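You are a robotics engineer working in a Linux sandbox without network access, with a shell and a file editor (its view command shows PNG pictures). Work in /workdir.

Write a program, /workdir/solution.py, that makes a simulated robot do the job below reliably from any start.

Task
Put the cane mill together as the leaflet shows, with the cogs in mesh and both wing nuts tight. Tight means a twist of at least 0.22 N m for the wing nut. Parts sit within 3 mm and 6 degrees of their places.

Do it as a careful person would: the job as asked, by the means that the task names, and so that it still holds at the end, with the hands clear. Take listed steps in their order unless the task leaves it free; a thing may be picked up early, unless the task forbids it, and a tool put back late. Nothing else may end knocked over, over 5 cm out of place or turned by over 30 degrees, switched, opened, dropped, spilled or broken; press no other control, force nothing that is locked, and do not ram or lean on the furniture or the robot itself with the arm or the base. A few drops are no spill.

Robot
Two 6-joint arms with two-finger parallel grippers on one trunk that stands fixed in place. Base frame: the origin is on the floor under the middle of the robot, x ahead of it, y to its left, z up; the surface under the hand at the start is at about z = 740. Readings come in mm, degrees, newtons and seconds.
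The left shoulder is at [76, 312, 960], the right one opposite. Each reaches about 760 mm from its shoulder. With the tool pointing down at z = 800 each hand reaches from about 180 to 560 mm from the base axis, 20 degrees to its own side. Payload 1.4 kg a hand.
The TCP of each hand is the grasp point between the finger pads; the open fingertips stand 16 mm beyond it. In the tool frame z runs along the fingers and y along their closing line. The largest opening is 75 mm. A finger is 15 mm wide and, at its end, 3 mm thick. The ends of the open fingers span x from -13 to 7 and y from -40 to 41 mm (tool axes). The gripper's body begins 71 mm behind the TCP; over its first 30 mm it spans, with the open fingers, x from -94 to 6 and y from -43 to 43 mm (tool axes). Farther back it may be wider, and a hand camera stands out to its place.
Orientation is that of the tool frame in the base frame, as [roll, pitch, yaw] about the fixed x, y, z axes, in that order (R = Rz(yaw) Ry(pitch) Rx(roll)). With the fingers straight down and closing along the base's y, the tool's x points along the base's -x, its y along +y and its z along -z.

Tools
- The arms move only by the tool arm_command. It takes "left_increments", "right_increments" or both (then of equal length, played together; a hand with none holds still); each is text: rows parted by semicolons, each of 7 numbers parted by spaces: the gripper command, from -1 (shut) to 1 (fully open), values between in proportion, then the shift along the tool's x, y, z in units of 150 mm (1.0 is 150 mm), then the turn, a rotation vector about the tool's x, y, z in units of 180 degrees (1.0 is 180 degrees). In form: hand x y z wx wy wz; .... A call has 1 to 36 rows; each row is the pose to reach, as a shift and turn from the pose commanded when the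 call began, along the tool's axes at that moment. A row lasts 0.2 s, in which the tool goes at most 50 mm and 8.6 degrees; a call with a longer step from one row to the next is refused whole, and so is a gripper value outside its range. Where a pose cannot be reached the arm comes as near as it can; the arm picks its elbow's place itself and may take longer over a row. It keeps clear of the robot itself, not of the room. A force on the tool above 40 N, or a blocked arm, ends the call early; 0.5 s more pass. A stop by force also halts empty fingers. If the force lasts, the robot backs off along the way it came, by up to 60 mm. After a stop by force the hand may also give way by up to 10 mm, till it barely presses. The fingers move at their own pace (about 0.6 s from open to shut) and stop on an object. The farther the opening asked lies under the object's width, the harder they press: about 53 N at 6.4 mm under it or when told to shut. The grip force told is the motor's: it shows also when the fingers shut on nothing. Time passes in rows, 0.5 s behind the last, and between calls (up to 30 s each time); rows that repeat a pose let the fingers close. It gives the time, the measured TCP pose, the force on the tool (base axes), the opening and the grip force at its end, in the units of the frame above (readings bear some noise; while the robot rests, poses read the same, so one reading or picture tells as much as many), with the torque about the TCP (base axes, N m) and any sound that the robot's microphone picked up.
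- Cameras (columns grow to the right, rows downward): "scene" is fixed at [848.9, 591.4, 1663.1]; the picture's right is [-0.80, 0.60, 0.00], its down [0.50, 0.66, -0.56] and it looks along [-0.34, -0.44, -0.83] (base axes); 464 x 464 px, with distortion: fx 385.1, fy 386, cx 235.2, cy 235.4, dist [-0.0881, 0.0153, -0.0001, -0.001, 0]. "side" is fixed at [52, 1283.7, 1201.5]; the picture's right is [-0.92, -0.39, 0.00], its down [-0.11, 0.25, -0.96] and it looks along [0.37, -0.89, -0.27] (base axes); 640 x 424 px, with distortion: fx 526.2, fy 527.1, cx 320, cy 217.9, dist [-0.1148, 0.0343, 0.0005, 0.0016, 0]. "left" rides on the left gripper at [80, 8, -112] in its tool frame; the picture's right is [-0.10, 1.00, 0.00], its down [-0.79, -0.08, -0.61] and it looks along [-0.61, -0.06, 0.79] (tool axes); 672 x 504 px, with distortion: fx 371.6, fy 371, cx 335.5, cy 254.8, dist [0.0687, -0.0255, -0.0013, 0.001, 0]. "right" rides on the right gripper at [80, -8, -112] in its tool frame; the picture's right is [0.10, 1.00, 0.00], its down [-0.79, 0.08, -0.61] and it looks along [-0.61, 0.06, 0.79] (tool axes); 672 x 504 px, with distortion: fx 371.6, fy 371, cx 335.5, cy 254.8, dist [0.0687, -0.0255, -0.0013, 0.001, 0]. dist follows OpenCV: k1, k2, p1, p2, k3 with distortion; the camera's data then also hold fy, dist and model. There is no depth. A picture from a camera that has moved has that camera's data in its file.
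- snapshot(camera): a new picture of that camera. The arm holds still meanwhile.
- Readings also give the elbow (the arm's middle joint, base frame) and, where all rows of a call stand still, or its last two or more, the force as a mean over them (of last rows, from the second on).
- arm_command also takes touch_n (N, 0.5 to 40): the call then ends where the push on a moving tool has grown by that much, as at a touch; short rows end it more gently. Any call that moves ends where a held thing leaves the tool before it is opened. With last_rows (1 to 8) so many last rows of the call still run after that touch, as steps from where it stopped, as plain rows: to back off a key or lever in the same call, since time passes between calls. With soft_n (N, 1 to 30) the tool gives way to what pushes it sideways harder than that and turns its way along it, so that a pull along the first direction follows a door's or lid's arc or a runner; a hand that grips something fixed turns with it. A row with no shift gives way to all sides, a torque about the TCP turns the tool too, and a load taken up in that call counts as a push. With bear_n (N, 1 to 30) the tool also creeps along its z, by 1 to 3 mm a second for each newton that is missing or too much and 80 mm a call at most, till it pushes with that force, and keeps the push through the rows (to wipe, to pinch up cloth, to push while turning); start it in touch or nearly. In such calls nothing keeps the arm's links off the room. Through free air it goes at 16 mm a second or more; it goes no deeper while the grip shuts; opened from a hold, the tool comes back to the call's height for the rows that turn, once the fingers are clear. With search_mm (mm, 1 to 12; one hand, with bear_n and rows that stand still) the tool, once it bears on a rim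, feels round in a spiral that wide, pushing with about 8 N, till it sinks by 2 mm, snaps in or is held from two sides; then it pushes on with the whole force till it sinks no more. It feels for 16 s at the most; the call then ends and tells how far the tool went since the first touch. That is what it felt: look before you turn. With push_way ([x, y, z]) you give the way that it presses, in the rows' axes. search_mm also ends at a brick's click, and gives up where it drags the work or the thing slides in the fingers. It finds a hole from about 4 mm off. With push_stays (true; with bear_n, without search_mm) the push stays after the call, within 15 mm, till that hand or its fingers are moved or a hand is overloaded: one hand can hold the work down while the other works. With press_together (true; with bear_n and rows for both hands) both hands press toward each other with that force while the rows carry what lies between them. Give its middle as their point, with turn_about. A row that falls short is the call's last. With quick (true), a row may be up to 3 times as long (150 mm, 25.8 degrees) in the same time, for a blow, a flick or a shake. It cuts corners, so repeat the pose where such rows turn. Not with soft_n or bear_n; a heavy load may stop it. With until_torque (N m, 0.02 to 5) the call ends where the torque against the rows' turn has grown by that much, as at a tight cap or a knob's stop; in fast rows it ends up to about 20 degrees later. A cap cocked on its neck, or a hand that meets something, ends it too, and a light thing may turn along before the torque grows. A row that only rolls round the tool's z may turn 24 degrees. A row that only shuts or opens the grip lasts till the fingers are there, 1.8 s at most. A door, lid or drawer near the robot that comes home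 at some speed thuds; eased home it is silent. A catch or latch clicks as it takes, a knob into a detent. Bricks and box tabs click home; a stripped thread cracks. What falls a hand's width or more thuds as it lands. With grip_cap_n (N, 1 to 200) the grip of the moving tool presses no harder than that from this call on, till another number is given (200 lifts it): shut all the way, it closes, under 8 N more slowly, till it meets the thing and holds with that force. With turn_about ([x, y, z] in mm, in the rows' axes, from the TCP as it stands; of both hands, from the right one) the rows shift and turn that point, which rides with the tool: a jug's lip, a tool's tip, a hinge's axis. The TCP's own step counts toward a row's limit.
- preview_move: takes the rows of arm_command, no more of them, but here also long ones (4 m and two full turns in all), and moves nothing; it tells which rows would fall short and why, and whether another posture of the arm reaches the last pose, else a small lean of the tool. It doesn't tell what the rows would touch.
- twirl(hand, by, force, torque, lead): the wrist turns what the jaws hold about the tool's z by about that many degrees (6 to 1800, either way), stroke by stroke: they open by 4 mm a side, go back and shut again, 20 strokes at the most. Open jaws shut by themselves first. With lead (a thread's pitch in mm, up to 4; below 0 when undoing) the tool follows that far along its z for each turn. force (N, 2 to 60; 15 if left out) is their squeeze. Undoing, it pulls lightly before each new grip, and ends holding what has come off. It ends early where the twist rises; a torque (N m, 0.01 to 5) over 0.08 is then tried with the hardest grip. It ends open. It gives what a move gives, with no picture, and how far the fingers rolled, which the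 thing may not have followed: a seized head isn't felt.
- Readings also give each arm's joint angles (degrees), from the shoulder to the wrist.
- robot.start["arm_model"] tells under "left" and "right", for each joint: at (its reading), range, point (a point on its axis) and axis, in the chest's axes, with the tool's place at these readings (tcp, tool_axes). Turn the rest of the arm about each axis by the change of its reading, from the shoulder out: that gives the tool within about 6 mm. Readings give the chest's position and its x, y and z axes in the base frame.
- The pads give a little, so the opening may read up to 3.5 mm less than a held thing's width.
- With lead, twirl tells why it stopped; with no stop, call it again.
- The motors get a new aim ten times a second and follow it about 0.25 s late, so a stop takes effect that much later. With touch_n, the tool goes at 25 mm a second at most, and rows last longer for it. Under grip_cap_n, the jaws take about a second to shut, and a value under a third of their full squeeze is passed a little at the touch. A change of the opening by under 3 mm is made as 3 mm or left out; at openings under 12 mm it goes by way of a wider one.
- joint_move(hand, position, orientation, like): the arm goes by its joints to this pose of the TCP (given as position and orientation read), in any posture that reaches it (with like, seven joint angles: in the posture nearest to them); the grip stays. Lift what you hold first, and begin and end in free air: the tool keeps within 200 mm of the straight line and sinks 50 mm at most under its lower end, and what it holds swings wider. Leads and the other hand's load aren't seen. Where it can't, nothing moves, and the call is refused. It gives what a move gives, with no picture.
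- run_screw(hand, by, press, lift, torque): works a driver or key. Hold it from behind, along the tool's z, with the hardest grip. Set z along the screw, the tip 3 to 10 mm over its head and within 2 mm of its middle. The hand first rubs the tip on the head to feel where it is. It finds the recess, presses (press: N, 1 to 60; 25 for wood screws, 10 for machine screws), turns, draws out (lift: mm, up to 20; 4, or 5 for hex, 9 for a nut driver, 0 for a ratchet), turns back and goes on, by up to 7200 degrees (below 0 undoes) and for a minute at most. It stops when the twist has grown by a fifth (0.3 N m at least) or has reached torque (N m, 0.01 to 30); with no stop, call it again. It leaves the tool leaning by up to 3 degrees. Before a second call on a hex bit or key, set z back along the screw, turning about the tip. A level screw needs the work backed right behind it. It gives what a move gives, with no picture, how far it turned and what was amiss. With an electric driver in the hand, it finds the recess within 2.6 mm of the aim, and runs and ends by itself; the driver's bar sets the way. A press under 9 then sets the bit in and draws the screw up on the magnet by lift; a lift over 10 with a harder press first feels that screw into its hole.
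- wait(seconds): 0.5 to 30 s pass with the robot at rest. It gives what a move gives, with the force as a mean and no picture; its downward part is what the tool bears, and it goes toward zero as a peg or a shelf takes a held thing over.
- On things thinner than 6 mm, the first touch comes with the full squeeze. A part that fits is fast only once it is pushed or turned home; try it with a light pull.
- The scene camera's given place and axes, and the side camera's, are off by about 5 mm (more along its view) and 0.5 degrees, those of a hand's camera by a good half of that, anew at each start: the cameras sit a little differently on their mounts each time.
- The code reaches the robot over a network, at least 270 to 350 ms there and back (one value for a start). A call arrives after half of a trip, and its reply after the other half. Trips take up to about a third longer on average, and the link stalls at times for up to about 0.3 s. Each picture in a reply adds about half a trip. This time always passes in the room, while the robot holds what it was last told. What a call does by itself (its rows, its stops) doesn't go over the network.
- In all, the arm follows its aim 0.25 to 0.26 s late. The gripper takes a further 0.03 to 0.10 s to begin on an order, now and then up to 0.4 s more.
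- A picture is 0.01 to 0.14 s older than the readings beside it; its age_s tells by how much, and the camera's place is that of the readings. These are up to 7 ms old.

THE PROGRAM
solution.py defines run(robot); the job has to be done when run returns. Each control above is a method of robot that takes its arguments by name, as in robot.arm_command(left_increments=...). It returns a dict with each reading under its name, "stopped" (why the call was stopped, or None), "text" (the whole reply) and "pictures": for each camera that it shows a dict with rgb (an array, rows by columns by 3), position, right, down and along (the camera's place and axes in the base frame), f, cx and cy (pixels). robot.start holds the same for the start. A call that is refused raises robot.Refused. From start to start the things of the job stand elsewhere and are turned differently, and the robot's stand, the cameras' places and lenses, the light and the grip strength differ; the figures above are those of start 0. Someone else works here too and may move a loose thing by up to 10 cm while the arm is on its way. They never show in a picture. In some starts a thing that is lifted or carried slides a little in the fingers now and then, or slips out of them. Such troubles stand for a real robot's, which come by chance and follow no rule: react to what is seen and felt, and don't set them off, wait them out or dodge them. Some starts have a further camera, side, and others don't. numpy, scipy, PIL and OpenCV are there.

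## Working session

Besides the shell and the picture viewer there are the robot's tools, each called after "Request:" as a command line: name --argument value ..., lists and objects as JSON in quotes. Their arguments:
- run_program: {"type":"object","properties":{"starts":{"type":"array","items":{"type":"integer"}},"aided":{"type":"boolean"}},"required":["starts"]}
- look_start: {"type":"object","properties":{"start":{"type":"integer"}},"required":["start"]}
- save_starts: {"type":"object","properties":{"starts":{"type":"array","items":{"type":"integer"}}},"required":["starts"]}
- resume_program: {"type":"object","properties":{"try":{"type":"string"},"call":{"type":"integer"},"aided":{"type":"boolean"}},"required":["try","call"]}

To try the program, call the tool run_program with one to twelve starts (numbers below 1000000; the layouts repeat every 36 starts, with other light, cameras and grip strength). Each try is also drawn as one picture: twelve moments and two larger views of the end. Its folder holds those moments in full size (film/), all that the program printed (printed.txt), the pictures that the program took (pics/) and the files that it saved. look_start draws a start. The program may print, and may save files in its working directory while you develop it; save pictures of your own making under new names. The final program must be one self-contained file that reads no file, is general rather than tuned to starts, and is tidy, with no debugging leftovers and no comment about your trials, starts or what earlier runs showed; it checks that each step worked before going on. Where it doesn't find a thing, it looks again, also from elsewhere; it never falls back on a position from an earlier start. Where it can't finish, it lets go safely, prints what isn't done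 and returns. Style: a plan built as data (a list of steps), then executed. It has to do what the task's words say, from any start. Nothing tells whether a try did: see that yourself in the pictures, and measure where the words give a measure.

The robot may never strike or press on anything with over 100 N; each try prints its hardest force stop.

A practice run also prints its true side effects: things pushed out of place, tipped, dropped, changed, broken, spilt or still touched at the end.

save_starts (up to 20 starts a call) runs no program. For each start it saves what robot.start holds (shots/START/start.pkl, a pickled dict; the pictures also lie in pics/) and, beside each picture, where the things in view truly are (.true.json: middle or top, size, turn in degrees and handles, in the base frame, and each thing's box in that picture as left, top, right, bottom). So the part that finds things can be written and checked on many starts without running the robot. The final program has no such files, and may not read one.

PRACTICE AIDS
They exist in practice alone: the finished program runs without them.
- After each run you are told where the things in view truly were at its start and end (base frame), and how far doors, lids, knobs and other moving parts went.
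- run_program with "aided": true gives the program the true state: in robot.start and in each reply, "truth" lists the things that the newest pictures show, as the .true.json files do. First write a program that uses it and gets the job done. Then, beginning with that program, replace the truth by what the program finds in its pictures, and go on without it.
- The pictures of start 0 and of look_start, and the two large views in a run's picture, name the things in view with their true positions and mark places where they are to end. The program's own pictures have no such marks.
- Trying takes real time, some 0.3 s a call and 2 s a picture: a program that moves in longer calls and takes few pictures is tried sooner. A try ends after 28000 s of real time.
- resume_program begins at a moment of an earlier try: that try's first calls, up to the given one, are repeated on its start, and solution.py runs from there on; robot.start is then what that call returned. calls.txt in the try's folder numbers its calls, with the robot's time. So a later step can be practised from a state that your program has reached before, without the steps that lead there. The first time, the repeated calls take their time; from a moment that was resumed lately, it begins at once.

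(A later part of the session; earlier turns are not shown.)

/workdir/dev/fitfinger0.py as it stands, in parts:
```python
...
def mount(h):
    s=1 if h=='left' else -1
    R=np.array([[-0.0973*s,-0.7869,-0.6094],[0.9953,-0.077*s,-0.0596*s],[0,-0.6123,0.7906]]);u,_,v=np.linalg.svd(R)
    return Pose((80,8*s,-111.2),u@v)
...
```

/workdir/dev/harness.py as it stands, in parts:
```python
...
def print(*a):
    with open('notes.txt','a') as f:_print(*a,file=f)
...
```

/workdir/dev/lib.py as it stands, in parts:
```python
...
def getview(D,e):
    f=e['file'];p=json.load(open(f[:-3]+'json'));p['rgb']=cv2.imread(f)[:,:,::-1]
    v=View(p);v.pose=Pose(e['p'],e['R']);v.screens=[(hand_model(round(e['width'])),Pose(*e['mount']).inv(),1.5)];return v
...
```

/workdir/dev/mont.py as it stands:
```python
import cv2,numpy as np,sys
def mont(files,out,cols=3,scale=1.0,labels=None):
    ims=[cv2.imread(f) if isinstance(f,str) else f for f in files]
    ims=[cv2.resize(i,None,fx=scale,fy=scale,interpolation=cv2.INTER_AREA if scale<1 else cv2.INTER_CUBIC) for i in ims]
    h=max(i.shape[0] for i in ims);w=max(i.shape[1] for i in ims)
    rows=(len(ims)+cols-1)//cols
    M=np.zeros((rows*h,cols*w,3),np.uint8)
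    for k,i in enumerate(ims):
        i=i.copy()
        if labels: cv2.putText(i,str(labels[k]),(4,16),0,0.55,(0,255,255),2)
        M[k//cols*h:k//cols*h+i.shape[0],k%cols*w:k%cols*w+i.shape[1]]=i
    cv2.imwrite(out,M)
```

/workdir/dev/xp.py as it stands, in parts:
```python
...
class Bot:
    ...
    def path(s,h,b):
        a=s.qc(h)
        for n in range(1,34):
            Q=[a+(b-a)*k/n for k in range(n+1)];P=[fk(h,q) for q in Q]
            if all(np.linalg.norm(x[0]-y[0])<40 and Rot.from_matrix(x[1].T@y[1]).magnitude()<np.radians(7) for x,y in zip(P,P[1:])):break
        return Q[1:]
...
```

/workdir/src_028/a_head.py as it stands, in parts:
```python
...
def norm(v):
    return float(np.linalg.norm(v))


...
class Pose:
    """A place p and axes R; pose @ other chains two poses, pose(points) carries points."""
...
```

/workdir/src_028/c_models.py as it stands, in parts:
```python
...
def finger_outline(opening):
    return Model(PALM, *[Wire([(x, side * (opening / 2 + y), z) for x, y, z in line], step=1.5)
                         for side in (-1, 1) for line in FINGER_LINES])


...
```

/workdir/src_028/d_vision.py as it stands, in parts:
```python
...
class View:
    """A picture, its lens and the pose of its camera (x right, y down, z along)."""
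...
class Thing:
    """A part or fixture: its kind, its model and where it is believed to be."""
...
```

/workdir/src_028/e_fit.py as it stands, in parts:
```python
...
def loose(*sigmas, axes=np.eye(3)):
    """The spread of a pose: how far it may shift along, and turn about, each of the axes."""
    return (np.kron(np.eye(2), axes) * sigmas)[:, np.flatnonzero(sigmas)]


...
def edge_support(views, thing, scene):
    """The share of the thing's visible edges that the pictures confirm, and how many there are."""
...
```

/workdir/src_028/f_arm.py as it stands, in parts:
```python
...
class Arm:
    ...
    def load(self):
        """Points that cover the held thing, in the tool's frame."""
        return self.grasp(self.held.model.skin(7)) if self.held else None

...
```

```bash
cd /workdir; grep -n -B4 -A14 "slipped" runs/02[48]*/notes.txt | cut -c1-220 | sed 's#runs/##; s#/notes.txt##' | head -330
```

```text
024_start49-1-survey 36 [519.   44.7 774. ] 21 []
024_start49-2-strainer
024_start49-3-    36 78 plan True right 4.6 [ 3.2  2.7 -9.1] 0.0 0.0 18.0
024_start49-4-    45 121 took 41.8 [-0.2  0.1 -2.1] [0.3 0.  1.2]
024_start49:5:TROUBLE the strainer has slipped out of the fingers 46
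024_start49:6:TROUBLE the strainer has slipped out of the fingers 46
024_start49-7-real 198 cpu 35 MB 361
--
024_start66-13-    60 155 plan True left 4.0 [ 2.4 -0.9 -9.7] 0.0 0.0 17.0
024_start66-14-    70 183 took 26.6 [ 0.2  0.7 -1.7] [-0.1 -0.1  0.9]
024_start66-15-    76 206 staged [ -1.  -19.8  43.5] [ 0.1 -0.3  0.2] F [-4.1  2.1 -0.5]
024_start66-16-    80 212 looked [ 1.7 -2.9 21.5] [-1.   0.4 -0.2] F [-3.1  1.2 -0.4]
024_start66:17:TROUBLE the bush has slipped out of the fingers 81
024_start66:18:TROUBLE the bush has slipped out of the fingers 81
024_start66-19-real 332 cpu 46 MB 362
--
028_start15-166-    398 933 beam
028_start15-167-    398 933 plan False right 6.8 [  0.   0. -10.] 0.0 0.0 11.0
028_start15-168-    402 946 far 0.8 [ 469.6 -164.   738.1]
028_start15-169-    404 949 near 0.8 [ 469.7 -163.6  738. ]
028_start15:170:beam: the beam has slipped out of the fingers
028_start15-171-    413 966 beam
028_start15-172-    419 980 examined beam 0.9 [ 464.4 -166.3  740.9] 0.3 0.9 0.0 0.8 0.0 0.8 0.0 0.2 0.0 0.1 23.0
028_start15-173-    419 980 plan True left 16.4 [ 0.  -7.1 -7.1] -15.0 0.0 11.0
028_start15-174-    422 995 far 0.7 [ 462.7 -166.9  739.9]
028_start15-175-    424 998 near 0.6 [ 462.8 -166.6  740.1]
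028_start15-176-    430 1011 took 43.8 [-0.1  0.1 -6. ] [-3.3  0.   0.7]
028_start15-177-    434 1026 staged [ 0.7  0.3 73.8] [ 0.3  1.3 -0.8] F [-4.3  0.8 -5.7]
028_start15-178-    438 1031 looked [ 3.6 -2.4 35.4] [-0.7  0.3 -0.6] F [ 4.7 -0.4 -4.6]
028_start15-179-    441 1040 aimed 1.6 0.0 [ 1.6 -0.4 32.3] [-0.2  1.6 -0.3] F [-0.6  0.6 -4.2]
028_start15-180-    442 1042 sunk [ 2.  -0.7 28.9] [-0.6  1.7 -0.3] F [-1.7  0.3 -3.9]
028_start15-181-    443 1044 pressed [ 1.2 -0.8 18.3] [-1.3  2.1 -0.3] F [ 0.5 -0.3 -0.7]
028_start15-182-    444 1045 home [ 2.9 -0.7  4.9] [ 0.4 -1.  -0.5] F [ 2.4  0.3 -0.7]
028_start15-183-    446 1045 stuck [-0.6 -0.6  3. ] [ 0.4  1.1 -0.2] F [ 2.4  0.3 -0.7]
028_start15-184-    448 1050 home [ 0.1 -0.9 -1.6] [-0.5 -0.2 -0.2] F [0.6 0.9 7.2]
--
028_start2-39-    126 323 plan True left 4.6 [ 3.  -1.6 -9.4] 0.0 0.0 17.0
028_start2-40-    129 339 far 0.5 [403.5 335.2 738.5]
028_start2-41-    131 341 near 0.5 [402.6 334.8 739.7]
028_start2-42-    137 353 took 26.7 [-0.3  0.6 -2.4] [-0.5 -0.1 -0. ]
028_start2:43:middle lower bush: the bush has slipped out of the fingers
028_start2-44-    140 362 middle lower bush
028_start2-45-    145 371 examined bush 0.0 [406.7 312.5 853.7] 0.6 -0.0 92.0 -0.0 90.0 -0.0 90.0 -0.0 72.0 -0.0 72.0
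028_start2-46-    147 377 sought [406.1 331.6 740. ] 0.5 370.2 328.1 739.6 0.0 0.4 385.6 324.9 749.0 72.0 0.5 374.7 327.1 759.2 180.0
028_start2-47-    151 387 examined bush 0.4 [376.9 327.  734.2] 0.1 0.4 0.0 0.3 90.0 0.3 180.0 0.3 72.0 0.3 17.0
028_start2-48-    151 387 plan True left 5.0 [ 3.7 -2.  -9.1] 0.0 0.0 17.0
028_start2-49-    153 401 far 0.5 [494.4 337.1 737.9]
028_start2-50-    155 404 near 0.4 [492.6 335.8 739.1]
028_start2-51-    161 416 took 26.4 [-1.   0.1 -2.3] [ 0.  -0.  -0.8]
028_start2-52-    165 429 staged [-1.   0.9 31.5] [ 0.8 -0.4 -0.3] F [-0.4 -0.3  1.5]
028_start2-53-    168 432 looked [-1.   0.4 21.2] [-0.9  0.2  0. ] F [-2.9  1.5 -0.1]
028_start2-54-    171 441 aimed 0.3 3.0 [ 2.   3.3 22.7] [-0.3 -0.5 -0.2] F [-0.1  0.1 -0.1]
028_start2-55-    172 443 sunk [ 0.1 -0.9  8.8] [-1.6  0.2 -0.2] F [-1.3  0.5  0.6]
028_start2-56-    173 445 pressed [-0.5 -1.7  0.9] [-2.   0.4 -0.2] F [-0.1 -0.3  5.3]
028_start2-57-    177 448 left [-0.6 -0.   1.1 -0.   0.1 -0. ] 0.5 0.1 0.3 0.1 0.4 0.2
--
028_start2-59-    177 448 plan True left 7.0 [ 4.  -1.3 -9.1] 0.0 0.0 17.0
028_start2-60-    180 464 far 0.3 [371.3 328.2 728.8]
028_start2-61-    182 466 near 0.3 [377.3 327.1 729.6]
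028_start2-62-    189 480 took 26.1 [ 0.2 -0.4 -2.2] [1.6 0.3 1.7]
028_start2:63:right lower bush: the bush has slipped out of the fingers
028_start2-64-    192 488 right lower bush
028_start2-65-    197 497 examined bush 0.1 [389.1 333.  753.3] 72.1 0.1 72.0 0.1 72.0 0.1 0.0 0.0 90.0 0.0 90.0
028_start2-66-    199 503 sought [378. 330. 740.] 0.5 510.9 61.0 773.1 0.0 0.4 406.7 329.1 759.1 180.0
028_start2-67-    203 516 examined bush 0.4 [533.6  47.  766.2] 49.1 0.4 52.0 0.4 72.0 0.3 50.0 0.3 72.0 0.3 0.0
028_start2-68-right lower bush: no hand can carry the bush to its place
028_start2-69-    203 516 right lower bush
028_start2-70-right lower bush: no hand can carry the bush to its place
028_start2-71-    203 516 right lower bush
028_start2-72-right lower bush: no hand can carry the bush to its place
028_start2-73-    203 516 right lower bush
028_start2-74-right lower bush: no hand can carry the bush to its place
028_start2-75-    203 516 right lower bush
028_start2-76-right lower bush: no hand can carry the bush to its place
028_start2-77-    203 516 right lower bush
--
028_start49-389-    830 1987 rests 0.5 [-3.  -1.7 -0.4 -0.4 -0.3  0.8]
028_start49-390-    830 1987 plan True left 9.0 [ 5.7  0.  -8.2] 0.0 0.0 22.5
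028_start49-391-    834 1999 far 0.5 [ 419.3 -173.9  739.3]
028_start49-392-    836 2002 near 0.6 [ 419.9 -173.9  739.2]
028_start49:393:crank: the crank has slipped out of the fingers
028_start49-394-    842 2015 crank
028_start49-395-    848 2033 examined crank 0.6 [ 431.6 -180.5  738.3] 0.2 0.5 1.0 0.4 0.0 0.4 90.0 0.3 90.0 0.3 83.0
028_start49-396-    848 2033 plan True left 9.5 [ 6.4  0.  -7.7] 0.0 0.0 22.5
028_start49-397-    851 2053 far 0.5 [ 428.6 -178.6  737.9]
028_start49-398-    853 2056 near 0.6 [ 429.9 -180.1  739.1]
028_start49-399-    860 2070 took 25.6 [ 0.4  0.  -2.9] [0.  0.1 0.4]
028_start49-400-    864 2082 staged [ 3.5 -0.7 37.9] [-0.1  0.6 -0. ] F [-1.4  1.4 -2.2]
028_start49-401-    867 2086 looked [-2.1 -3.  23.5] [-1.6  0.3  0.1] F [ 3.4 -2.1 -1.1] [ 0.6  0.7  1.2 -0.1 -0.3 -1.2]
028_start49-402-    869 2093 aimed 0.6 0.0 [ 1.1  0.8 24.9] [-0.8 -0.4  0.1] F [-1.3  0.9 -1.6]
028_start49-403-    870 2095 sunk [ 0.9  0.4 17.7] [-1.4 -0.  -0. ] F [-1.5  0.6  0.9]
028_start49-404-    871 2097 pressed [ 0.9  0.2 16.1] [-1.6  0.1 -0. ] F [-2.   0.2  5.3]
028_start49-405-    875 2100 looked [-3.5  0.2 22.8] [-0.5  0.2  1.1] F [ 3.3 -2.9  0.3] [ 0.6  0.5  1.3  0.1 -0.3 -2.2]
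028_start49-406-    877 2107 aimed 0.6 0.0 [ 1.2  0.9 23.2] [-0.4 -0.6 -0.2] F [-1.7  0.7 -1.5]
028_start49-407-    878 2109 sunk [ 1.3  0.8 18.6] [-0.8 -0.3 -0.3] F [-2.2  1.4  0.6]
--
028_start66-126-    328 770 plan False right 7.5 [ 0.   2.6 -9.7] 0.0 0.0 11.0
028_start66-127-    331 783 far 0.8 [ 552.9 -153.7  735.4]
028_start66-128-    333 786 near 0.8 [ 552.7 -152.5  737.4]
028_start66-129-    339 799 took 43.7 [-0.5 -0.5 -5.5] [-0.  0.  1.]
028_start66:130:beam: the beam has slipped out of the fingers
028_start66-131-    344 815 beam
028_start66-132-    350 831 examined beam 0.8 [353.3  34.5 739.1] 0.1 0.8 0.0 0.8 0.0 0.8 0.0 0.8 0.0 0.8 0.0
028_start66-133-    350 831 plan True left 14.6 [-0.  -6.4 -7.7] 0.0 0.0 11.0
028_start66-134-    352 840 far 0.7 [353.6  34.7 740. ]
028_start66-135-    354 843 near 0.6 [353.5  34.7 740.7]
028_start66-136-    362 861 took 43.9 [-0.5 -0.1 -6.4] [0.2 0.  0.3]
028_start66-137-    366 872 staged [ 2.9  0.3 78.6] [ 0.1  0.5 -0.8] F [-4.9  1.  -6. ]
028_start66-138-    370 878 looked [ 6.8 -1.9 34.7] [-1.  -0.   0.2] F [ 5.2 -2.2 -4.3]
028_start66-139-    373 888 aimed 5.7 0.0 [ 5.9 -0.7 33.9] [-0.2  0.8 -0.5] F [-2.3 -0.1 -4.2]
028_start66-140-    374 890 sunk [ 6.3 -1.3 33.2] [-0.2  0.7 -0.6] F [-4.9  2.  -4.2]
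028_start66-141-    375 891 pressed [ 6.4 -0.9 30.6] [-0.4  0.8 -0.6] F [0.9 0.9 4.7]
028_start66-142-    379 895 looked [ 4.6 -1.2 35.3] [-0.5 -0.6 -0.7] F [ 5.4 -1.6 -3.9]
028_start66-143-    382 905 aimed 3.6 0.0 [ 3.8 -0.4 33.7] [-0.3  0.2 -0.4] F [-0.2  0.3 -4.4]
028_start66-144-    383 907 sunk [ 4.5 -0.8 30.2] [-0.6  0.1 -0.4] F [-2.9  0.9 -5.5]
--
028_start66-263-    590 1423 plan False right 7.5 [  0.   0. -10.] 0.0 0.0 10.0
028_start66-264-    592 1430 far 0.6 [ 394.  -233.9  739.9]
028_start66-265-    594 1433 near 0.6 [ 393.3 -232.3  740. ]
028_start66-266-    600 1446 took 15.6 [-0.5 -0.2 -0.9] [-0.1 -0.  -0.5]
028_start66:267:left wing nut: the wing nut has slipped out of the fingers
028_start66-268-    603 1454 left wing nut
028_start66-269-    609 1475 examined wing nut 0.6 [372.9  38.6 739.3] 0.1 0.6 0.0 0.6 1.0 0.6 1.0 0.6 1.0 0.5 0.0
028_start66-270-    609 1475 plan True left 8.0 [ 3.1  1.4 -9.4] 0.0 0.0 10.0
028_start66-271-    611 1484 far 0.6 [373.1  36.3 740.5]
028_start66-272-    613 1487 near 0.5 [371.9  37.4 741.1]
028_start66-273-    618 1499 took 15.6 [ 0.6  0.1 -2.3] [-0.1  0.   1.2]
028_start66-274-    622 1510 staged [ 1.1 -2.3 25.5] [0.3 1.1 0.2] F [-3.8  1.5 -0.9]
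028_start66-275-    625 1514 looked [ 0.2 -0.1 13.9] [-0.1  0.7 -0.4] F [-0.8  0.6  0.3]
028_start66-276-    627 1521 aimed 0.6 0.0 [ 1.   1.3 15.5] [ 0.4  0.7 -0.3] F [-2.1  1.1 -1.1]
028_start66-277-    628 1523 sunk [ 1.  -0.8  2.2] [-1.2  1.2 -0.4] F [-1.7  1.2 -0.1]
028_start66-278-    629 1525 pressed [ 1.2 -1.  -0.1] [-1.4  1.2 -0.5] F [0.2 1.1 7. ]
028_start66-279-    630 1530 twisted [-1.7 -0.  -0.6] [ 1.4  1.6 -0. ] F [-1.6  1.2  4.5]
028_start66-280-    634 1533 left [-0.5 -1.5 -0.4  0.5  0.   0.4] 0.7 0.2 0.1 0.1 0.6 0.3
028_start66-281-    634 1533 left wing nut tight
```

```bash
cd /workdir; cat dev/t10.py dev/t2.py dev/vw.py dev/ed.py dev/t6.py dev/fake.py; cat /tmp/m1.py /tmp/p2.py /tmp/p4.py; ls runs/028_start49 | head -60; du -sh runs; df -h . | tail -1
```

```text
"""planner dry run for strays: t10.py 'step,step' n [seed]"""
from fake import *
import time
exec(open('x2.py').read())
rng=np.random.default_rng(int(sys.argv[3]) if len(sys.argv)>3 else 0)
for name in sys.argv[1].split(','):
  for si,st in enumerate(STANCES[STEP[name].kind]):
    if si==0:continue
    for n in range(int(sys.argv[2])):
        s=int(rng.integers(36));c=Cell(Fake(s));c.bed=Thing('bed',upright(520,40,774,-90));c.things=[c.bed]+truth(s)+[Thing('wing nut',upright(330,-250-60*k,740,s*37+50*k)) for k in (0,1)];o=[];t0=time.time()
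        try:
          for step in PLAN:
            if step.work is not fit_part:continue
            t=c.loose(step.kind)[0]
            if step.name==name:break
            t.seat=t.pose=c.bed.pose@step.place
        except IndexError:continue
        home=t.pose.p[:2]
        for _ in range(200):
            u=rng.uniform()**2;p=home*(1-u)+u*vec(520,40)+rng.normal(0,30,2);t.pose=upright(*p,740,rng.uniform(0,360))@st
            if min(x.model.gaps(x.pose.inv()(t.pose(t.model.skin(5)))).min() for x in c.besides(t))>0:break
        gap=min(x.model.gaps(x.pose.inv()(t.pose(t.model.skin(5)))).min() for x in c.besides(t))
        o.append('%s gap%.0f'%(t.pose.p[:2].round(),gap))
        for _ in range(6):
            try:h,direct=plan_carry(c,step,[t])
            except Trouble:o.append('NONE');break
            z=(t.pose@h.tool).R;y=(h.goal@h.tool).R;hd=lambda R:np.degrees(np.arctan2(-R[0,1],R[1,1]));pi=lambda R:np.degrees(np.arcsin(-R[2,0]))
            o.append('g%s%s p%.0f>%.0f h%.0f>%.0f c%.0f %s'%(GRIPS[t.kind].index(h.grip),h.arm.name[0],pi(z),pi(y),hd(z),hd(y),h.cost,'DONE' if direct else 'T%.0f'%h.goal.tilt))
            t.pose=h.goal
            if direct:break
        print(name,'T%.0f'%st.tilt,s,'%.0fs'%(time.time()-t0),' | '.join(o),flush=True)
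from lib import *
import time
INV=[('side roller',3,6),('post',2,0),('beam',1,0),('guide',1,0),('crank',1,0),('grip',1,0),('strainer',1,0),('bush',6,0),('wing nut',2,0)]
for s in map(int,sys.argv[2:]):
    D=load(f'{sys.argv[1]}_start{s}');bed=Thing('bed',Pose(*D['bed']));T=truth(s,bed.pose);V=[getview(D,e) for e in D["views"][:16]];S=[bed];o=[];t0=time.time()
    S.append(Thing('leaflet',colour_peaks(V,'leaflet',Pose(),S)[0]))
    for k,n,z in INV:
        F=detect(V,k,upright(0,0,z),S,n);S+=F;o.append(k[:4])
        for f in F:
            c=[t for t in T if t.kind[-4:]==k[-4:]]
            if c:
                t=min(c,key=lambda t:norm(t.pose.p-f.pose.p));e=norm(t.pose.p-f.pose.p);y=wrap(t.pose.yaw-f.pose.yaw,PERIODS.get(k,.01))
                o.append('%.0f%s'%(100*f.support,'' if e<10 and abs(y)<6 else '!%.0f/%.0f'%(e,y)))
            else:o.append('%.0f(%.0f,%.0f,%.0f)'%(100*f.support,*f.pose.p[:2],f.pose.yaw))
        if len(F)<n:o.append('MISS')
    print(s,round(time.time()-t0),*o)

from lib import *
D=load(sys.argv[1]);calls=[int(c) for c in sys.argv[2].split(',')];size=int(sys.argv[3]) if len(sys.argv)>3 else 448;ims=[]
for c in calls:
    e=min(D['views'],key=lambda e:abs(e['call']-c));v=getview(D,e);T=things_of(e['things'] or [])
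    im=overlay(v,T,s=size/672) if T and len(sys.argv)<5 else cv2.resize(v.rgb[:,:,::-1],None,fx=size/672,fy=size/672,interpolation=cv2.INTER_AREA);cv2.putText(im,str(e['call']),(4,16),0,.5,(0,255,255),1);ims.append(im)
n=max(1,1400//size);ims+=[0*ims[0]]*(-len(ims)%n if len(ims)>n else 0)
cv2.imwrite('m0.png',np.vstack([np.hstack(ims[i:i+n]) for i in range(0,len(ims),n)]))
import os;os.chdir('/workdir')
def sub(f,a,b,n=1):
    s=open(f).read();assert s.count(a)>=1,(f,a);open(f,'w').write(s.replace(a,b,n))
def between(f,a,b,new):
    s=open(f).read();i=s.index(a);j=s.index(b,i) if b else len(s);open(f,'w').write(s[:i]+new+s[j:])
from fake import *
os.chdir('/tmp')
exec(open('/workdir/dev/harness.py').read());exec(open('/workdir/dev/x2.py').read());print=_print
FRICTION*=1e-6;STIFFNESS*=50
c=Cell(Counted(Fake(4)));c.bed=Thing('bed',upright(520,40,774,-90));c.things=[c.bed]+truth(4)+[Thing('wing nut',upright(330,-300-60*k,740,50*k)) for k in (0,1)];L,R=c.arms.values()
for a in (L,R):a.bias*=0;c.go(a,Pose((370,400*a.side,970),aimed(0,5)))
import lib;lib.pin_down=lambda *a:1;lib.fit=lambda *a:0;lib.find_slide=lambda *a:0;lib.note=note;lib.checkpoint=checkpoint;lib.edge_support=lambda *a:(.7,99);lib.confirmation=lambda *a:.7;lib.search=lambda *a:0
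_g=Arm.grip
def grip(s,o,**k):_g(s,W[0] if o==0 else o)
Arm.grip=grip;W=[0];_t=seize
def seize(c,h):W[0]=h.grip.width;_t(c,h)
lib.seize=seize
_f=Arm.follow
def follow(s,*a,**k):
    r=_f(s,*a,**k)
    return 'x'*20+'torque' if 'until_torque' in k and not k['quick'] else r
Arm.follow=follow
Arm.press=lambda s,p:s.reply.update({s.name+"_moment":[0,0,-p.twist]}) if p.twist else s.sink(TIP,s.tool(TIP)[2]-4)
I=list(map(int,sys.argv[1:]))
for i,st in enumerate(PLAN[:max(I)+1]):
    if i in I:steps(c,st.name,st.name)
    elif st.work is fit_part:t=c.loose(st.kind)[0];t.seat=t.pose=c.bed.pose@st.place;c.built[st.name]=t
if 'crank' in c.built:
    c.built['crank'].pose=c.built['crank'].pose@upright(0,0,0,12);square_up(c,STEP['crank square'])
free_hands(c)
"""a kinematic stand-in for the robot, for dry runs"""
from lib import *
class Fake:
    class Refused(Exception):pass
    def __init__(s,n):
        s.start=pickle.load(open(f'/workdir/shots/{n}/start.pkl','rb'));s.r=dict(s.start);s.rows=0;s.calls=0
        s.cmd={h:Pose(s.r[h+'_position'],Rotation.from_euler('xyz',s.r[h+'_orientation'],degrees=True).as_matrix()) for h in('left','right')}
    def arm_command(s,**a):
        for h in s.cmd:
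            if h+'_increments' in a:
                rows=np.array([r.split() for r in a[h+'_increments'].split(';')],float);s.rows+=len(rows);s.calls+=1
                P=[Pose(r[1:4]*150,turn(r[4:]*180)) for r in rows]
                for x,y in zip([Pose()]+P,P):
                    d=y.minus(x)/(3 if a.get('quick') else 1);assert norm(d[:3])<50 and norm(d[3:])<8.6
                s.cmd[h]=s.cmd[h]@P[-1];s.r[h+'_position']=list(s.cmd[h].p);s.r[h+'_orientation']=Rotation.from_matrix(s.cmd[h].R).as_euler('xyz',degrees=True);s.r[h+'_width']=(rows[-1,0]+1)*37.5
        s.r.update(stopped=None,text='');return dict(s.r)
    def snapshot(s,camera): return dict(s.r)

    def joint_move(s,hand,position,orientation,like):
        s.cmd[hand]=Pose(position,Rotation.from_euler('xyz',orientation,degrees=True).as_matrix());s.r[hand+'_position']=position;s.r[hand+'_orientation']=orientation;return dict(s.r)
import sys;sys.path.insert(0,'/workdir/dev')
from lib import *
ims=[]
for s in (8,2,49,66,59,15,21,28):
    D=load(f'028_start{s}')
    for n in ('left','right'):
        V=[e for e in D['views'] if e['arm']==n and e['width']>74][:8]
        used=Pose(*V[0]['mount']);out=[]
        p=json.load(open(D['dir']+f'/pics/000_{n}.json'))
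        for e in V:
            v=getview(D,e);v.screens=[];v.pose=Pose((80,8 if n=='left' else -8,-112),used.R)
            hand=Thing('hand',Pose(),finger_outline(e['width']))
            fit([v],[hand],[],{v:loose(3,3,4,.1,.1,.1)},(10,8,6,4,3,2,1.5,1,1))
            out.append((*v.pose.p,edge_support([v],hand,[])[0]))
        out=np.array(out);print(s,n,'used',used.p,'med',np.median(out,0),'sd',out.std(0),'f',p['f'],'z',out[:,2].round(1))
    if s in(8,2):
        e=[e for e in D['views'] if e['arm']=='left'][0];v=getview(D,e);v.pose=Pose(*e['mount']);v.screens=[];v.rgb=np.uint8(255*(v.rgb/255.)**.6)
        ims.append(overlay(v,[Thing('hand',Pose(),finger_outline(e['width']))],crop=(130,220,560,440),s=3))
cv2.imwrite('/workdir/dev/m0.png',np.vstack(ims))
import sys;sys.path.insert(0,'/workdir/dev')
from lib import *
D=load(sys.argv[1]);ims=[];ims2=[]
for c in map(int,sys.argv[2].split(',')):
    e=min(D['views'],key=lambda e:abs(e['call']-c));v=getview(D,e);T=[t for t in things_of(e['things']) if t.kind in sys.argv[3].split(',')][-1:]
    t=T[0];uv=v.project(t.pose(t.model.middle))[0];r=float(sys.argv[4]) if len(sys.argv)>4 else 60;crop=(uv[0]-r,uv[1]-r,uv[0]+r,uv[1]+r)
    ims.append(overlay(v,T,crop=crop,size=280));v.rgb=np.uint8(255*(v.rgb/255.)**.6);ims2.append(overlay(v,[],crop=crop,size=280));v=getview(D,e)
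    P=t.pose(visible_faces(v,t,[]));print(c,t.kind,edge_support([v],t,[]),sample(v.likeness(t.kind),v.project(P)[0]).mean(),np.median(sample(v.tints(),v.project(P)[0]),0),t.pose.p)
cv2.imwrite('m0.png',np.vstack([np.hstack(ims),np.hstack(ims2)]))
import sys;sys.path.insert(0,'/workdir/dev')
from lib import *
# run calls x,y,z radius_mm
D=load(sys.argv[1]);P=np.array(eval(sys.argv[3]),float);R=float(sys.argv[4]);ims=[]
for c in map(int,sys.argv[2].split(',')):
    e=min(D['views'],key=lambda e:abs(e['call']-c));v=getview(D,e);uv=v.project(P)[0];r=v.focal[0]*R/norm(P-v.pose.p)
    v.rgb=np.uint8(255*(v.rgb/255.)**.75);im=overlay(v,[],crop=(uv[0]-r,uv[1]-r,uv[0]+r,uv[1]+r),size=280)[::-1,::-1][:280,:280].copy();cv2.putText(im,f"{e['call']} d{norm(P-v.pose.p):.0f}",(4,16),0,.5,(0,255,255),1);ims.append(im)
ims+=[0*ims[0]]*(-len(ims)%5 if len(ims)>5 else 0)
cv2.imwrite('/workdir/dev/m0.png',np.vstack([np.hstack(ims[i:i+5]) for i in range(0,len(ims),5)]))
calls.txt
cp_beam.pkl
cp_beam_held.pkl
cp_crank.pkl
cp_crank_held.pkl
cp_drive_roller.pkl
cp_drive_roller_held.pkl
cp_guide.pkl
cp_guide_held.pkl
cp_left_lower_bush.pkl
cp_left_lower_bush_held.pkl
cp_left_post.pkl
cp_left_post_held.pkl
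cp_left_post_square.pkl
cp_left_roller.pkl
cp_left_roller_held.pkl
cp_left_upper_bush.pkl
cp_left_upper_bush_held.pkl
cp_left_wing_nut.pkl
cp_left_wing_nut_held.pkl
cp_left_wing_nut_tight.pkl
cp_middle_lower_bush.pkl
cp_middle_lower_bush_held.pkl
cp_middle_upper_bush.pkl
cp_middle_upper_bush_held.pkl
cp_right_lower_bush.pkl
cp_right_lower_bush_held.pkl
cp_right_post.pkl
cp_right_post_held.pkl
cp_right_post_square.pkl
cp_right_roller.pkl
cp_right_roller_held.pkl
cp_right_upper_bush.pkl
cp_right_upper_bush_held.pkl
cp_right_wing_nut.pkl
cp_right_wing_nut_held.pkl
cp_right_wing_nut_tight.pkl
cp_strainer.pkl
cp_strainer_held.pkl
cp_survey.pkl
film
film.png
log.pkl
notes.txt
pics
printed.txt
solution.py
2.4G	runs
/dev/vda        252G  4.2G   78G   6% /
```

```bash
cd /workdir; for r in runs/028*; do echo == $r; grep -v "^ " $r/notes.txt | grep ":" | uniq -c | cut -c1-150; grep -c . $r/notes.txt; tail -2 $r/notes.txt | cut -c1-200; done; cat runs/028_start66/printed.txt | head -40
```

```text
== runs/028_start15
      1 beam: the beam has slipped out of the fingers
      1 crank: the crank is not to be seen in its place
475
    1009 2354 square 0.6 0.0
real 4731 cpu 182 MB 363
== runs/028_start2
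      1 strainer: the strainer is not where it was
      1 middle lower bush: the bush has slipped out of the fingers
      1 right lower bush: the bush has slipped out of the fingers
      6 right lower bush: no hand can carry the bush to its place
80
TROUBLE the step 'right lower bush' keeps failing 203
real 873 cpu 190 MB 370
== runs/028_start21
      1 middle upper bush: the bush is not to be seen in its place
      1 left upper bush: the bush is not to be seen in its place
      1 crank: the crank is not to be seen in its place
518
    1090 2505 square 0.6 -0.0
real 5109 cpu 203 MB 372
== runs/028_start28
      1 left post: the post is not to be seen in its place
      1 right upper bush: the bush is not to be seen in its place
      1 left upper bush: the bush is not to be seen in its place
496
    1062 2494 square 0.6 -0.3
real 4851 cpu 188 MB 377
== runs/028_start49
      1 right upper bush: the bush is not where it was
      1 crank: the crank has slipped out of the fingers
      3 crank: the crank does not go into its place
568
TROUBLE practice time is up 1178
real 6336 cpu 236 MB 377
== runs/028_start59
      1 right lower bush: the bush is not where it was
      1 middle upper bush: the bush is not to be seen in its place
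447
test over
real 4233 cpu 195 MB 367
== runs/028_start66
      1 beam: the beam has slipped out of the fingers
      1 right wing nut: the wing nut is not to be seen in its place
      1 left wing nut: the wing nut has slipped out of the fingers
      1 left wing nut tight: the wing nut is not to be seen on its rod
      1 crank: the crank is not to be seen in its place
466
    1007 2477 square 0.6 -2.0
real 4710 cpu 200 MB 370
== runs/028_start8
      2 left lower bush: the bush does not go into its place
      7 right post: no hand can carry the post to its place
238
TROUBLE the step 'right post' keeps failing 476
real 1855 cpu 131 MB 382
```

```bash
cd /workdir; python3 - <<'E'
import json,glob,numpy as np,collections
P=collections.defaultdict(list)
for s in range(36):
    T=json.load(open(f'shots/{s}/pics/000_scene.true.json'));T=T.get('things',T)
    for t in T:P[t['name']].append(t['centre'])
for k,v in P.items():
    v=np.array(v);print(k,len(v),v.min(0),v.max(0),np.abs(v[:,1]).min())
print(json.dumps(T[:2]))
E
```

```text
brass bush 216 [351. 230. 749.] [748. 462. 749.] 230.0
long drive roller 36 [408. 227. 819.] [583. 285. 819.] 227.0
side roller 72 [320. 207. 803.] [669. 292. 803.] 207.0
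mill post 72 [369. 350. 781.] [709. 540. 781.] 350.0
green top beam 36 [ 410. -188.  749.] [ 580. -145.  749.] 145.0
cane guide 36 [ 611. -383.  771.] [ 773. -217.  771.] 217.0
juice strainer 36 [ 439. -375.  752.] [ 667. -245.  752.] 245.0
red crank 36 [ 411. -267.  761.] [ 635. -217.  761.] 217.0
crank grip 36 [ 428. -455.  763.] [ 691. -273.  763.] 273.0
[{"name": "brass bush", "centre": [393.0, 354.0, 749.0], "size": [28.0, 28.0, 19.0], "yaw": -98.0, "tilt": 0, "foot_top_z": [740.0, 759.0], "box": [291, 265, 301, 276]}, {"name": "brass bush", "centre": [555.0, 364.0, 749.0], "size": [28.0, 28.0, 19.0], "yaw": -99.0, "tilt": 0, "foot_top_z": [740.0, 759.0], "box": [253, 301, 264, 314]}]
```

View /workdir/runs/028_start66/film.png

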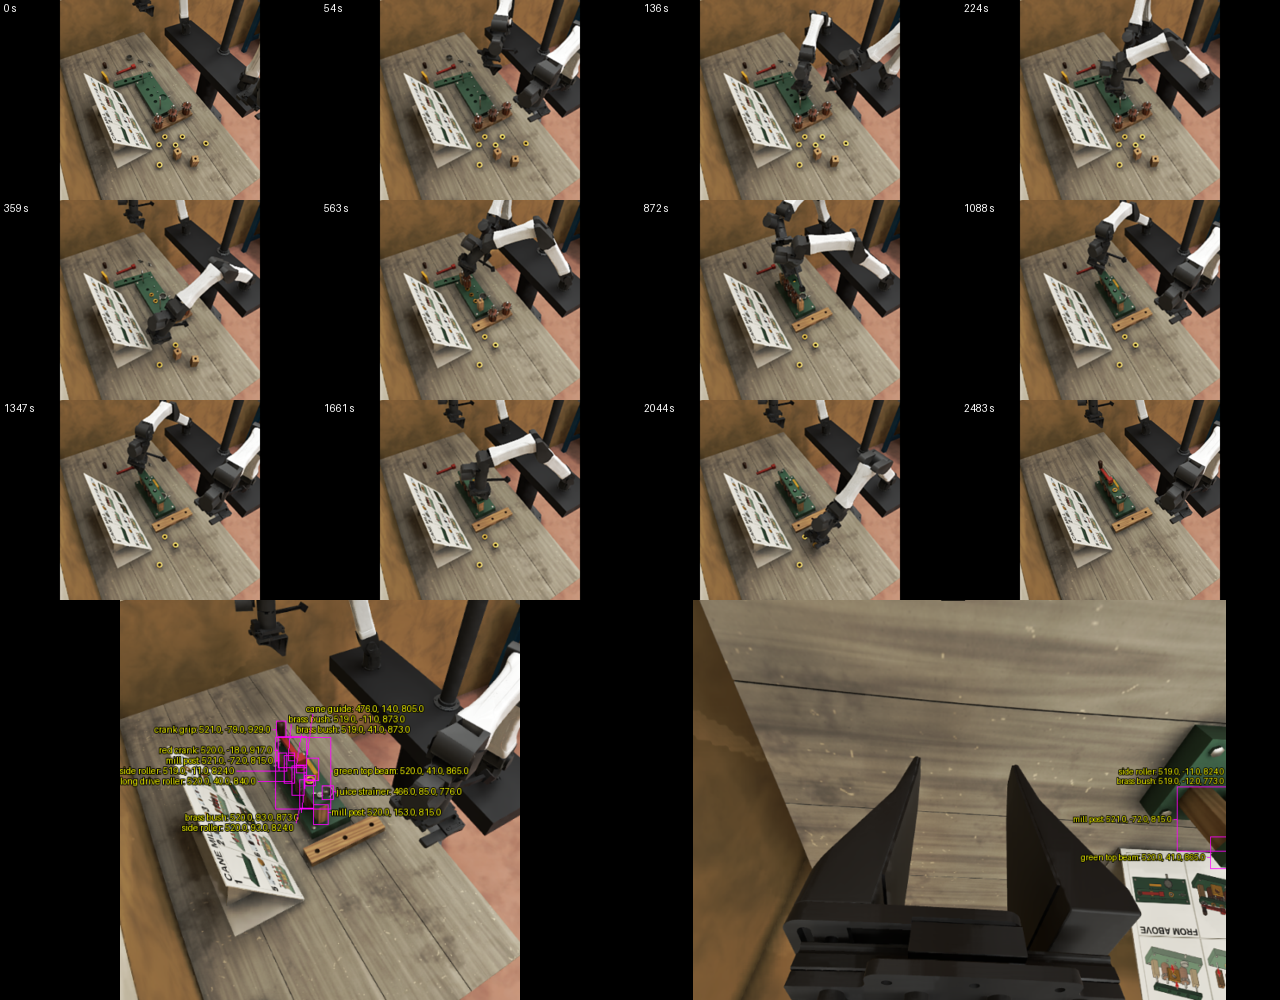

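```bash
cd /workdir/dev; cat > /tmp/m2.py <<'E'
import sys;sys.path.insert(0,'/workdir/dev')
from lib import *
import time
def fm(view,mount,width):
    hand, found = Thing("hand", Pose(), finger_outline(width)), []
    view.screens=[]
    for shift in itertools.product((0, -4, 4), (0, -3, 3), (0, -7, 7)):
        view.pose = mount @ Pose(shift)
        fit([view], [hand], [], {view: loose(3, 3, 4, 0.1, 0.1, 0.1)}, (8, 6, 4, 3, 2, 1.5, 1, 1))
        found.append((edge_support([view], hand, [])[0]-0.003*norm(view.pose.p-mount.p), view.pose))
    return found
for r in sorted(glob.glob('/workdir/runs/028*')+glob.glob('/workdir/runs/024*')):
    D=load(os.path.basename(r))
    for n in ('left','right'):
        p=json.load(open(D['dir']+f'/pics/000_{n}.json'));p['rgb']=cv2.imread(D['dir']+f'/pics/000_{n}.png')[:,:,::-1]
        e=[e for e in D['views'] if e['arm']==n][0];used=Pose(*e['mount'])
        t0=time.time();F=fm(View(p),Pose((80,8 if n=='left' else -8,-112),used.R),75);b=max(F,key=lambda f:f[0])
        V=[e for e in D['views'] if e['arm']==n and e['width']>74][:3];o=[]
        for e in V:
            c=max(fm(getview(D,e),Pose((80,8 if n=='left' else -8,-112),used.R),e['width']),key=lambda f:f[0]);o.append((c[1].p-b[1].p).round(1))
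        print(r[-10:],n,'used',used.p,'best',b[1].p,round(b[0],2),sum(norm(f[1].p-b[1].p)<1.5 for f in F),'%.1fs'%((time.time()-t0)/4),*o)
E
python3 /tmp/m2.py
```

```text
24_start36 left used [  78.86    8.69 -110.79] best [  78.85    8.65 -110.79] 0.91 11 0.5s [-0. -0. -0.] [-0.  0. -0.] [-0.  -0.  -0.1]
24_start36 right used [  82.02   -8.55 -114.37] best [  81.96   -8.62 -114.44] 0.91 17 0.5s [ 0.  0. -0.] [0.  0.  0.1] [-0.1  0.   0.1]
24_start40 left used [  81.1     8.04 -108.4 ] best [  80.98    8.   -108.23] 0.87 8 0.5s [ 0.1  0.  -0.2] [ 0.2  0.  -0.3] [ 0.1  0.  -0.2]
24_start40 right used [  81.92   -8.56 -115.91] best [  81.71   -8.64 -115.86] 0.9 13 0.5s [ 0.1 -0.   0.1] [ 0.2  0.  -0. ] [ 0.1  0.  -0.1]
24_start45 left used [  85.68    6.04 -116.33] best [  85.77    6.08 -116.6 ] 0.85 8 0.5s [-0.2  0.1  0.2] [-0.2  0.   0.3] [-0.1 -0.   0.2]
24_start45 right used [  77.51   -7.17 -112.65] best [  77.68   -7.19 -112.79] 0.88 12 0.5s [-0.1  0.   0.2] [-0.1  0.   0.2] [-0.1  0.   0.2]
24_start49 left used [  78.65    5.83 -111.77] best [  78.68    5.84 -111.76] 0.87 14 0.5s [-0.  -0.   0.1] [-0.   0.   0.1] [-0.1 -0.   0. ]
24_start49 right used [  81.45   -5.08 -112.52] best [  81.36   -5.12 -112.55] 0.89 14 0.5s [-0.  -0.1  0.1] [-0.   0.   0.1] [-0.1  0.1  0.2]
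24_start56 left used [  79.96    7.71 -113.4 ] best [  79.9     7.69 -113.18] 0.86 10 0.5s [ 0.1  0.  -0.2] [ 0.1  0.  -0.2] [ 0.1 -0.  -0.2]
24_start56 right used [  80.18   -3.92 -113.56] best [  80.15   -3.93 -113.36] 0.87 11 0.5s [ 0.1 -0.  -0.1] [ 0.1 -0.  -0.1] [ 0.1 -0.  -0.1]
24_start59 left used [  81.49    9.87 -114.42] best [  81.67    9.9  -114.3 ] 0.87 13 0.5s [ 0. -0. -0.] [-0. -0.  0.] [-0. -0.  0.]
24_start59 right used [  75.87   -8.27 -106.29] best [  75.87   -8.24 -106.32] 0.87 11 0.5s [ 0.  -0.   0.1] [ 0. -0.  0.] [-0.1 -0.   0.1]
24_start66 left used [  81.79   11.91 -118.68] best [  81.96   11.82 -118.87] 0.89 13 0.5s [-0.2 -0.   0.2] [-0.1 -0.   0.2] [-0.2  0.   0.3]
24_start66 right used [  78.11  -10.59 -111.03] best [  78.39  -10.66 -111.06] 0.88 11 0.5s [-0.1  0.   0.2] [-0.1  0.   0.2] [-0.1  0.   0.2]
24_start69 left used [  85.22    6.89 -118.46] best [  85.24    6.93 -118.43] 0.86 9 0.5s [-0.  0. -0.] [ 0.  -0.  -0.1] [ 0.  0. -0.]
24_start69 right used [  80.56   -7.6  -109.74] best [  80.59   -7.6  -109.71] 0.87 12 0.5s [-0. -0.  0.] [ 0.1  0.  -0. ] [ 0. -0. -0.]
28_start15 left used [  83.32    8.29 -117.83] best [  83.46    8.26 -117.75] 0.89 11 0.5s [-0.1 -0.   0.1] [-0. -0. -0.] [-0. -0.  0.]
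28_start15 right used [  81.35   -5.68 -111.52] best [  81.45   -5.67 -111.47] 0.92 13 0.5s [-0.  -0.   0.1] [-0.  -0.1  0.1] [-0.  0.  0.]
028_start2 left used [  80.16    8.7  -113.52] best [  80.12    8.76 -113.54] 0.86 14 0.4s [ 0. -0. -0.] [ 0. -0. -0.] [-0. -0.  0.]
028_start2 right used [  80.16   -8.98 -110.47] best [  80.16   -9.   -110.47] 0.86 14 0.5s [-0.  0.  0.] [-0.  0.  0.] [-0.  0.  0.]
28_start21 left used [  81.57   10.49 -110.63] best [  81.73   10.49 -110.52] 0.88 10 0.5s [-0.  -0.   0.1] [ 0. -0. -0.] [-0.1  0.   0.1]
28_start21 right used [  86.79   -7.88 -116.75] best [  86.84   -7.91 -116.7 ] 0.88 6 0.5s [-0. -0. -0.] [ 0.   0.  -0.1] [0.  0.  0.1]
28_start28 left used [  77.09    7.91 -111.86] best [  77.34    7.93 -111.94] 0.88 13 0.5s [-0.1 -0.   0.1] [-0.1  0.   0.1] [-0.1 -0.   0.1]
28_start28 right used [  83.11   -6.87 -118.25] best [  83.45   -6.99 -118.25] 0.89 13 0.5s [-0.1  0.   0.2] [-0.1  0.   0.3] [-0.1  0.   0.3]
28_start49 left used [  78.65    5.83 -111.77] best [  78.68    5.84 -111.76] 0.87 14 0.5s [-0.1  0.   0.1] [-0.1  0.   0.1] [-0.  -0.  -0.1]
28_start49 right used [  81.45   -5.08 -112.52] best [  81.36   -5.12 -112.55] 0.89 14 0.5s [-0.  -0.   0.2] [-0.   0.   0.1] [-0.1  0.1  0.3]
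28_start59 left used [  81.49    9.87 -114.42] best [  81.67    9.9  -114.3 ] 0.87 13 0.5s [ 0. -0. -0.] [-0. -0.  0.] [-0. -0. -0.]
28_start59 right used [  75.87   -8.27 -106.29] best [  75.87   -8.24 -106.32] 0.87 11 0.6s [ 0.  -0.   0.1] [ 0. -0.  0.] [-0.1 -0.   0.1]
28_start66 left used [  81.79   11.91 -118.68] best [  81.96   11.82 -118.87] 0.89 13 0.5s [-0.2 -0.   0.2] [-0.1 -0.   0.2] [-0.2 -0.   0.3]
28_start66 right used [  78.11  -10.59 -111.03] best [  78.39  -10.66 -111.06] 0.88 11 0.5s [-0.1  0.   0.2] [-0.2  0.   0.2] [-0.1  0.   0.2]
028_start8 left used [  79.09    7.96 -106.93] best [  84.4     6.03 -116.16] 0.86 9 0.6s [ 0.2  0.  -0.2] [ 0.2  0.1 -0.2] [ 0.1 -0.  -0.1]
028_start8 right used [  84.24   -8.3  -118.47] best [  83.97   -8.28 -118.1 ] 0.85 11 0.5s [ 0.2  0.  -0.3] [ 0.3  0.  -0.3] [ 0.2 -0.  -0.3]
```

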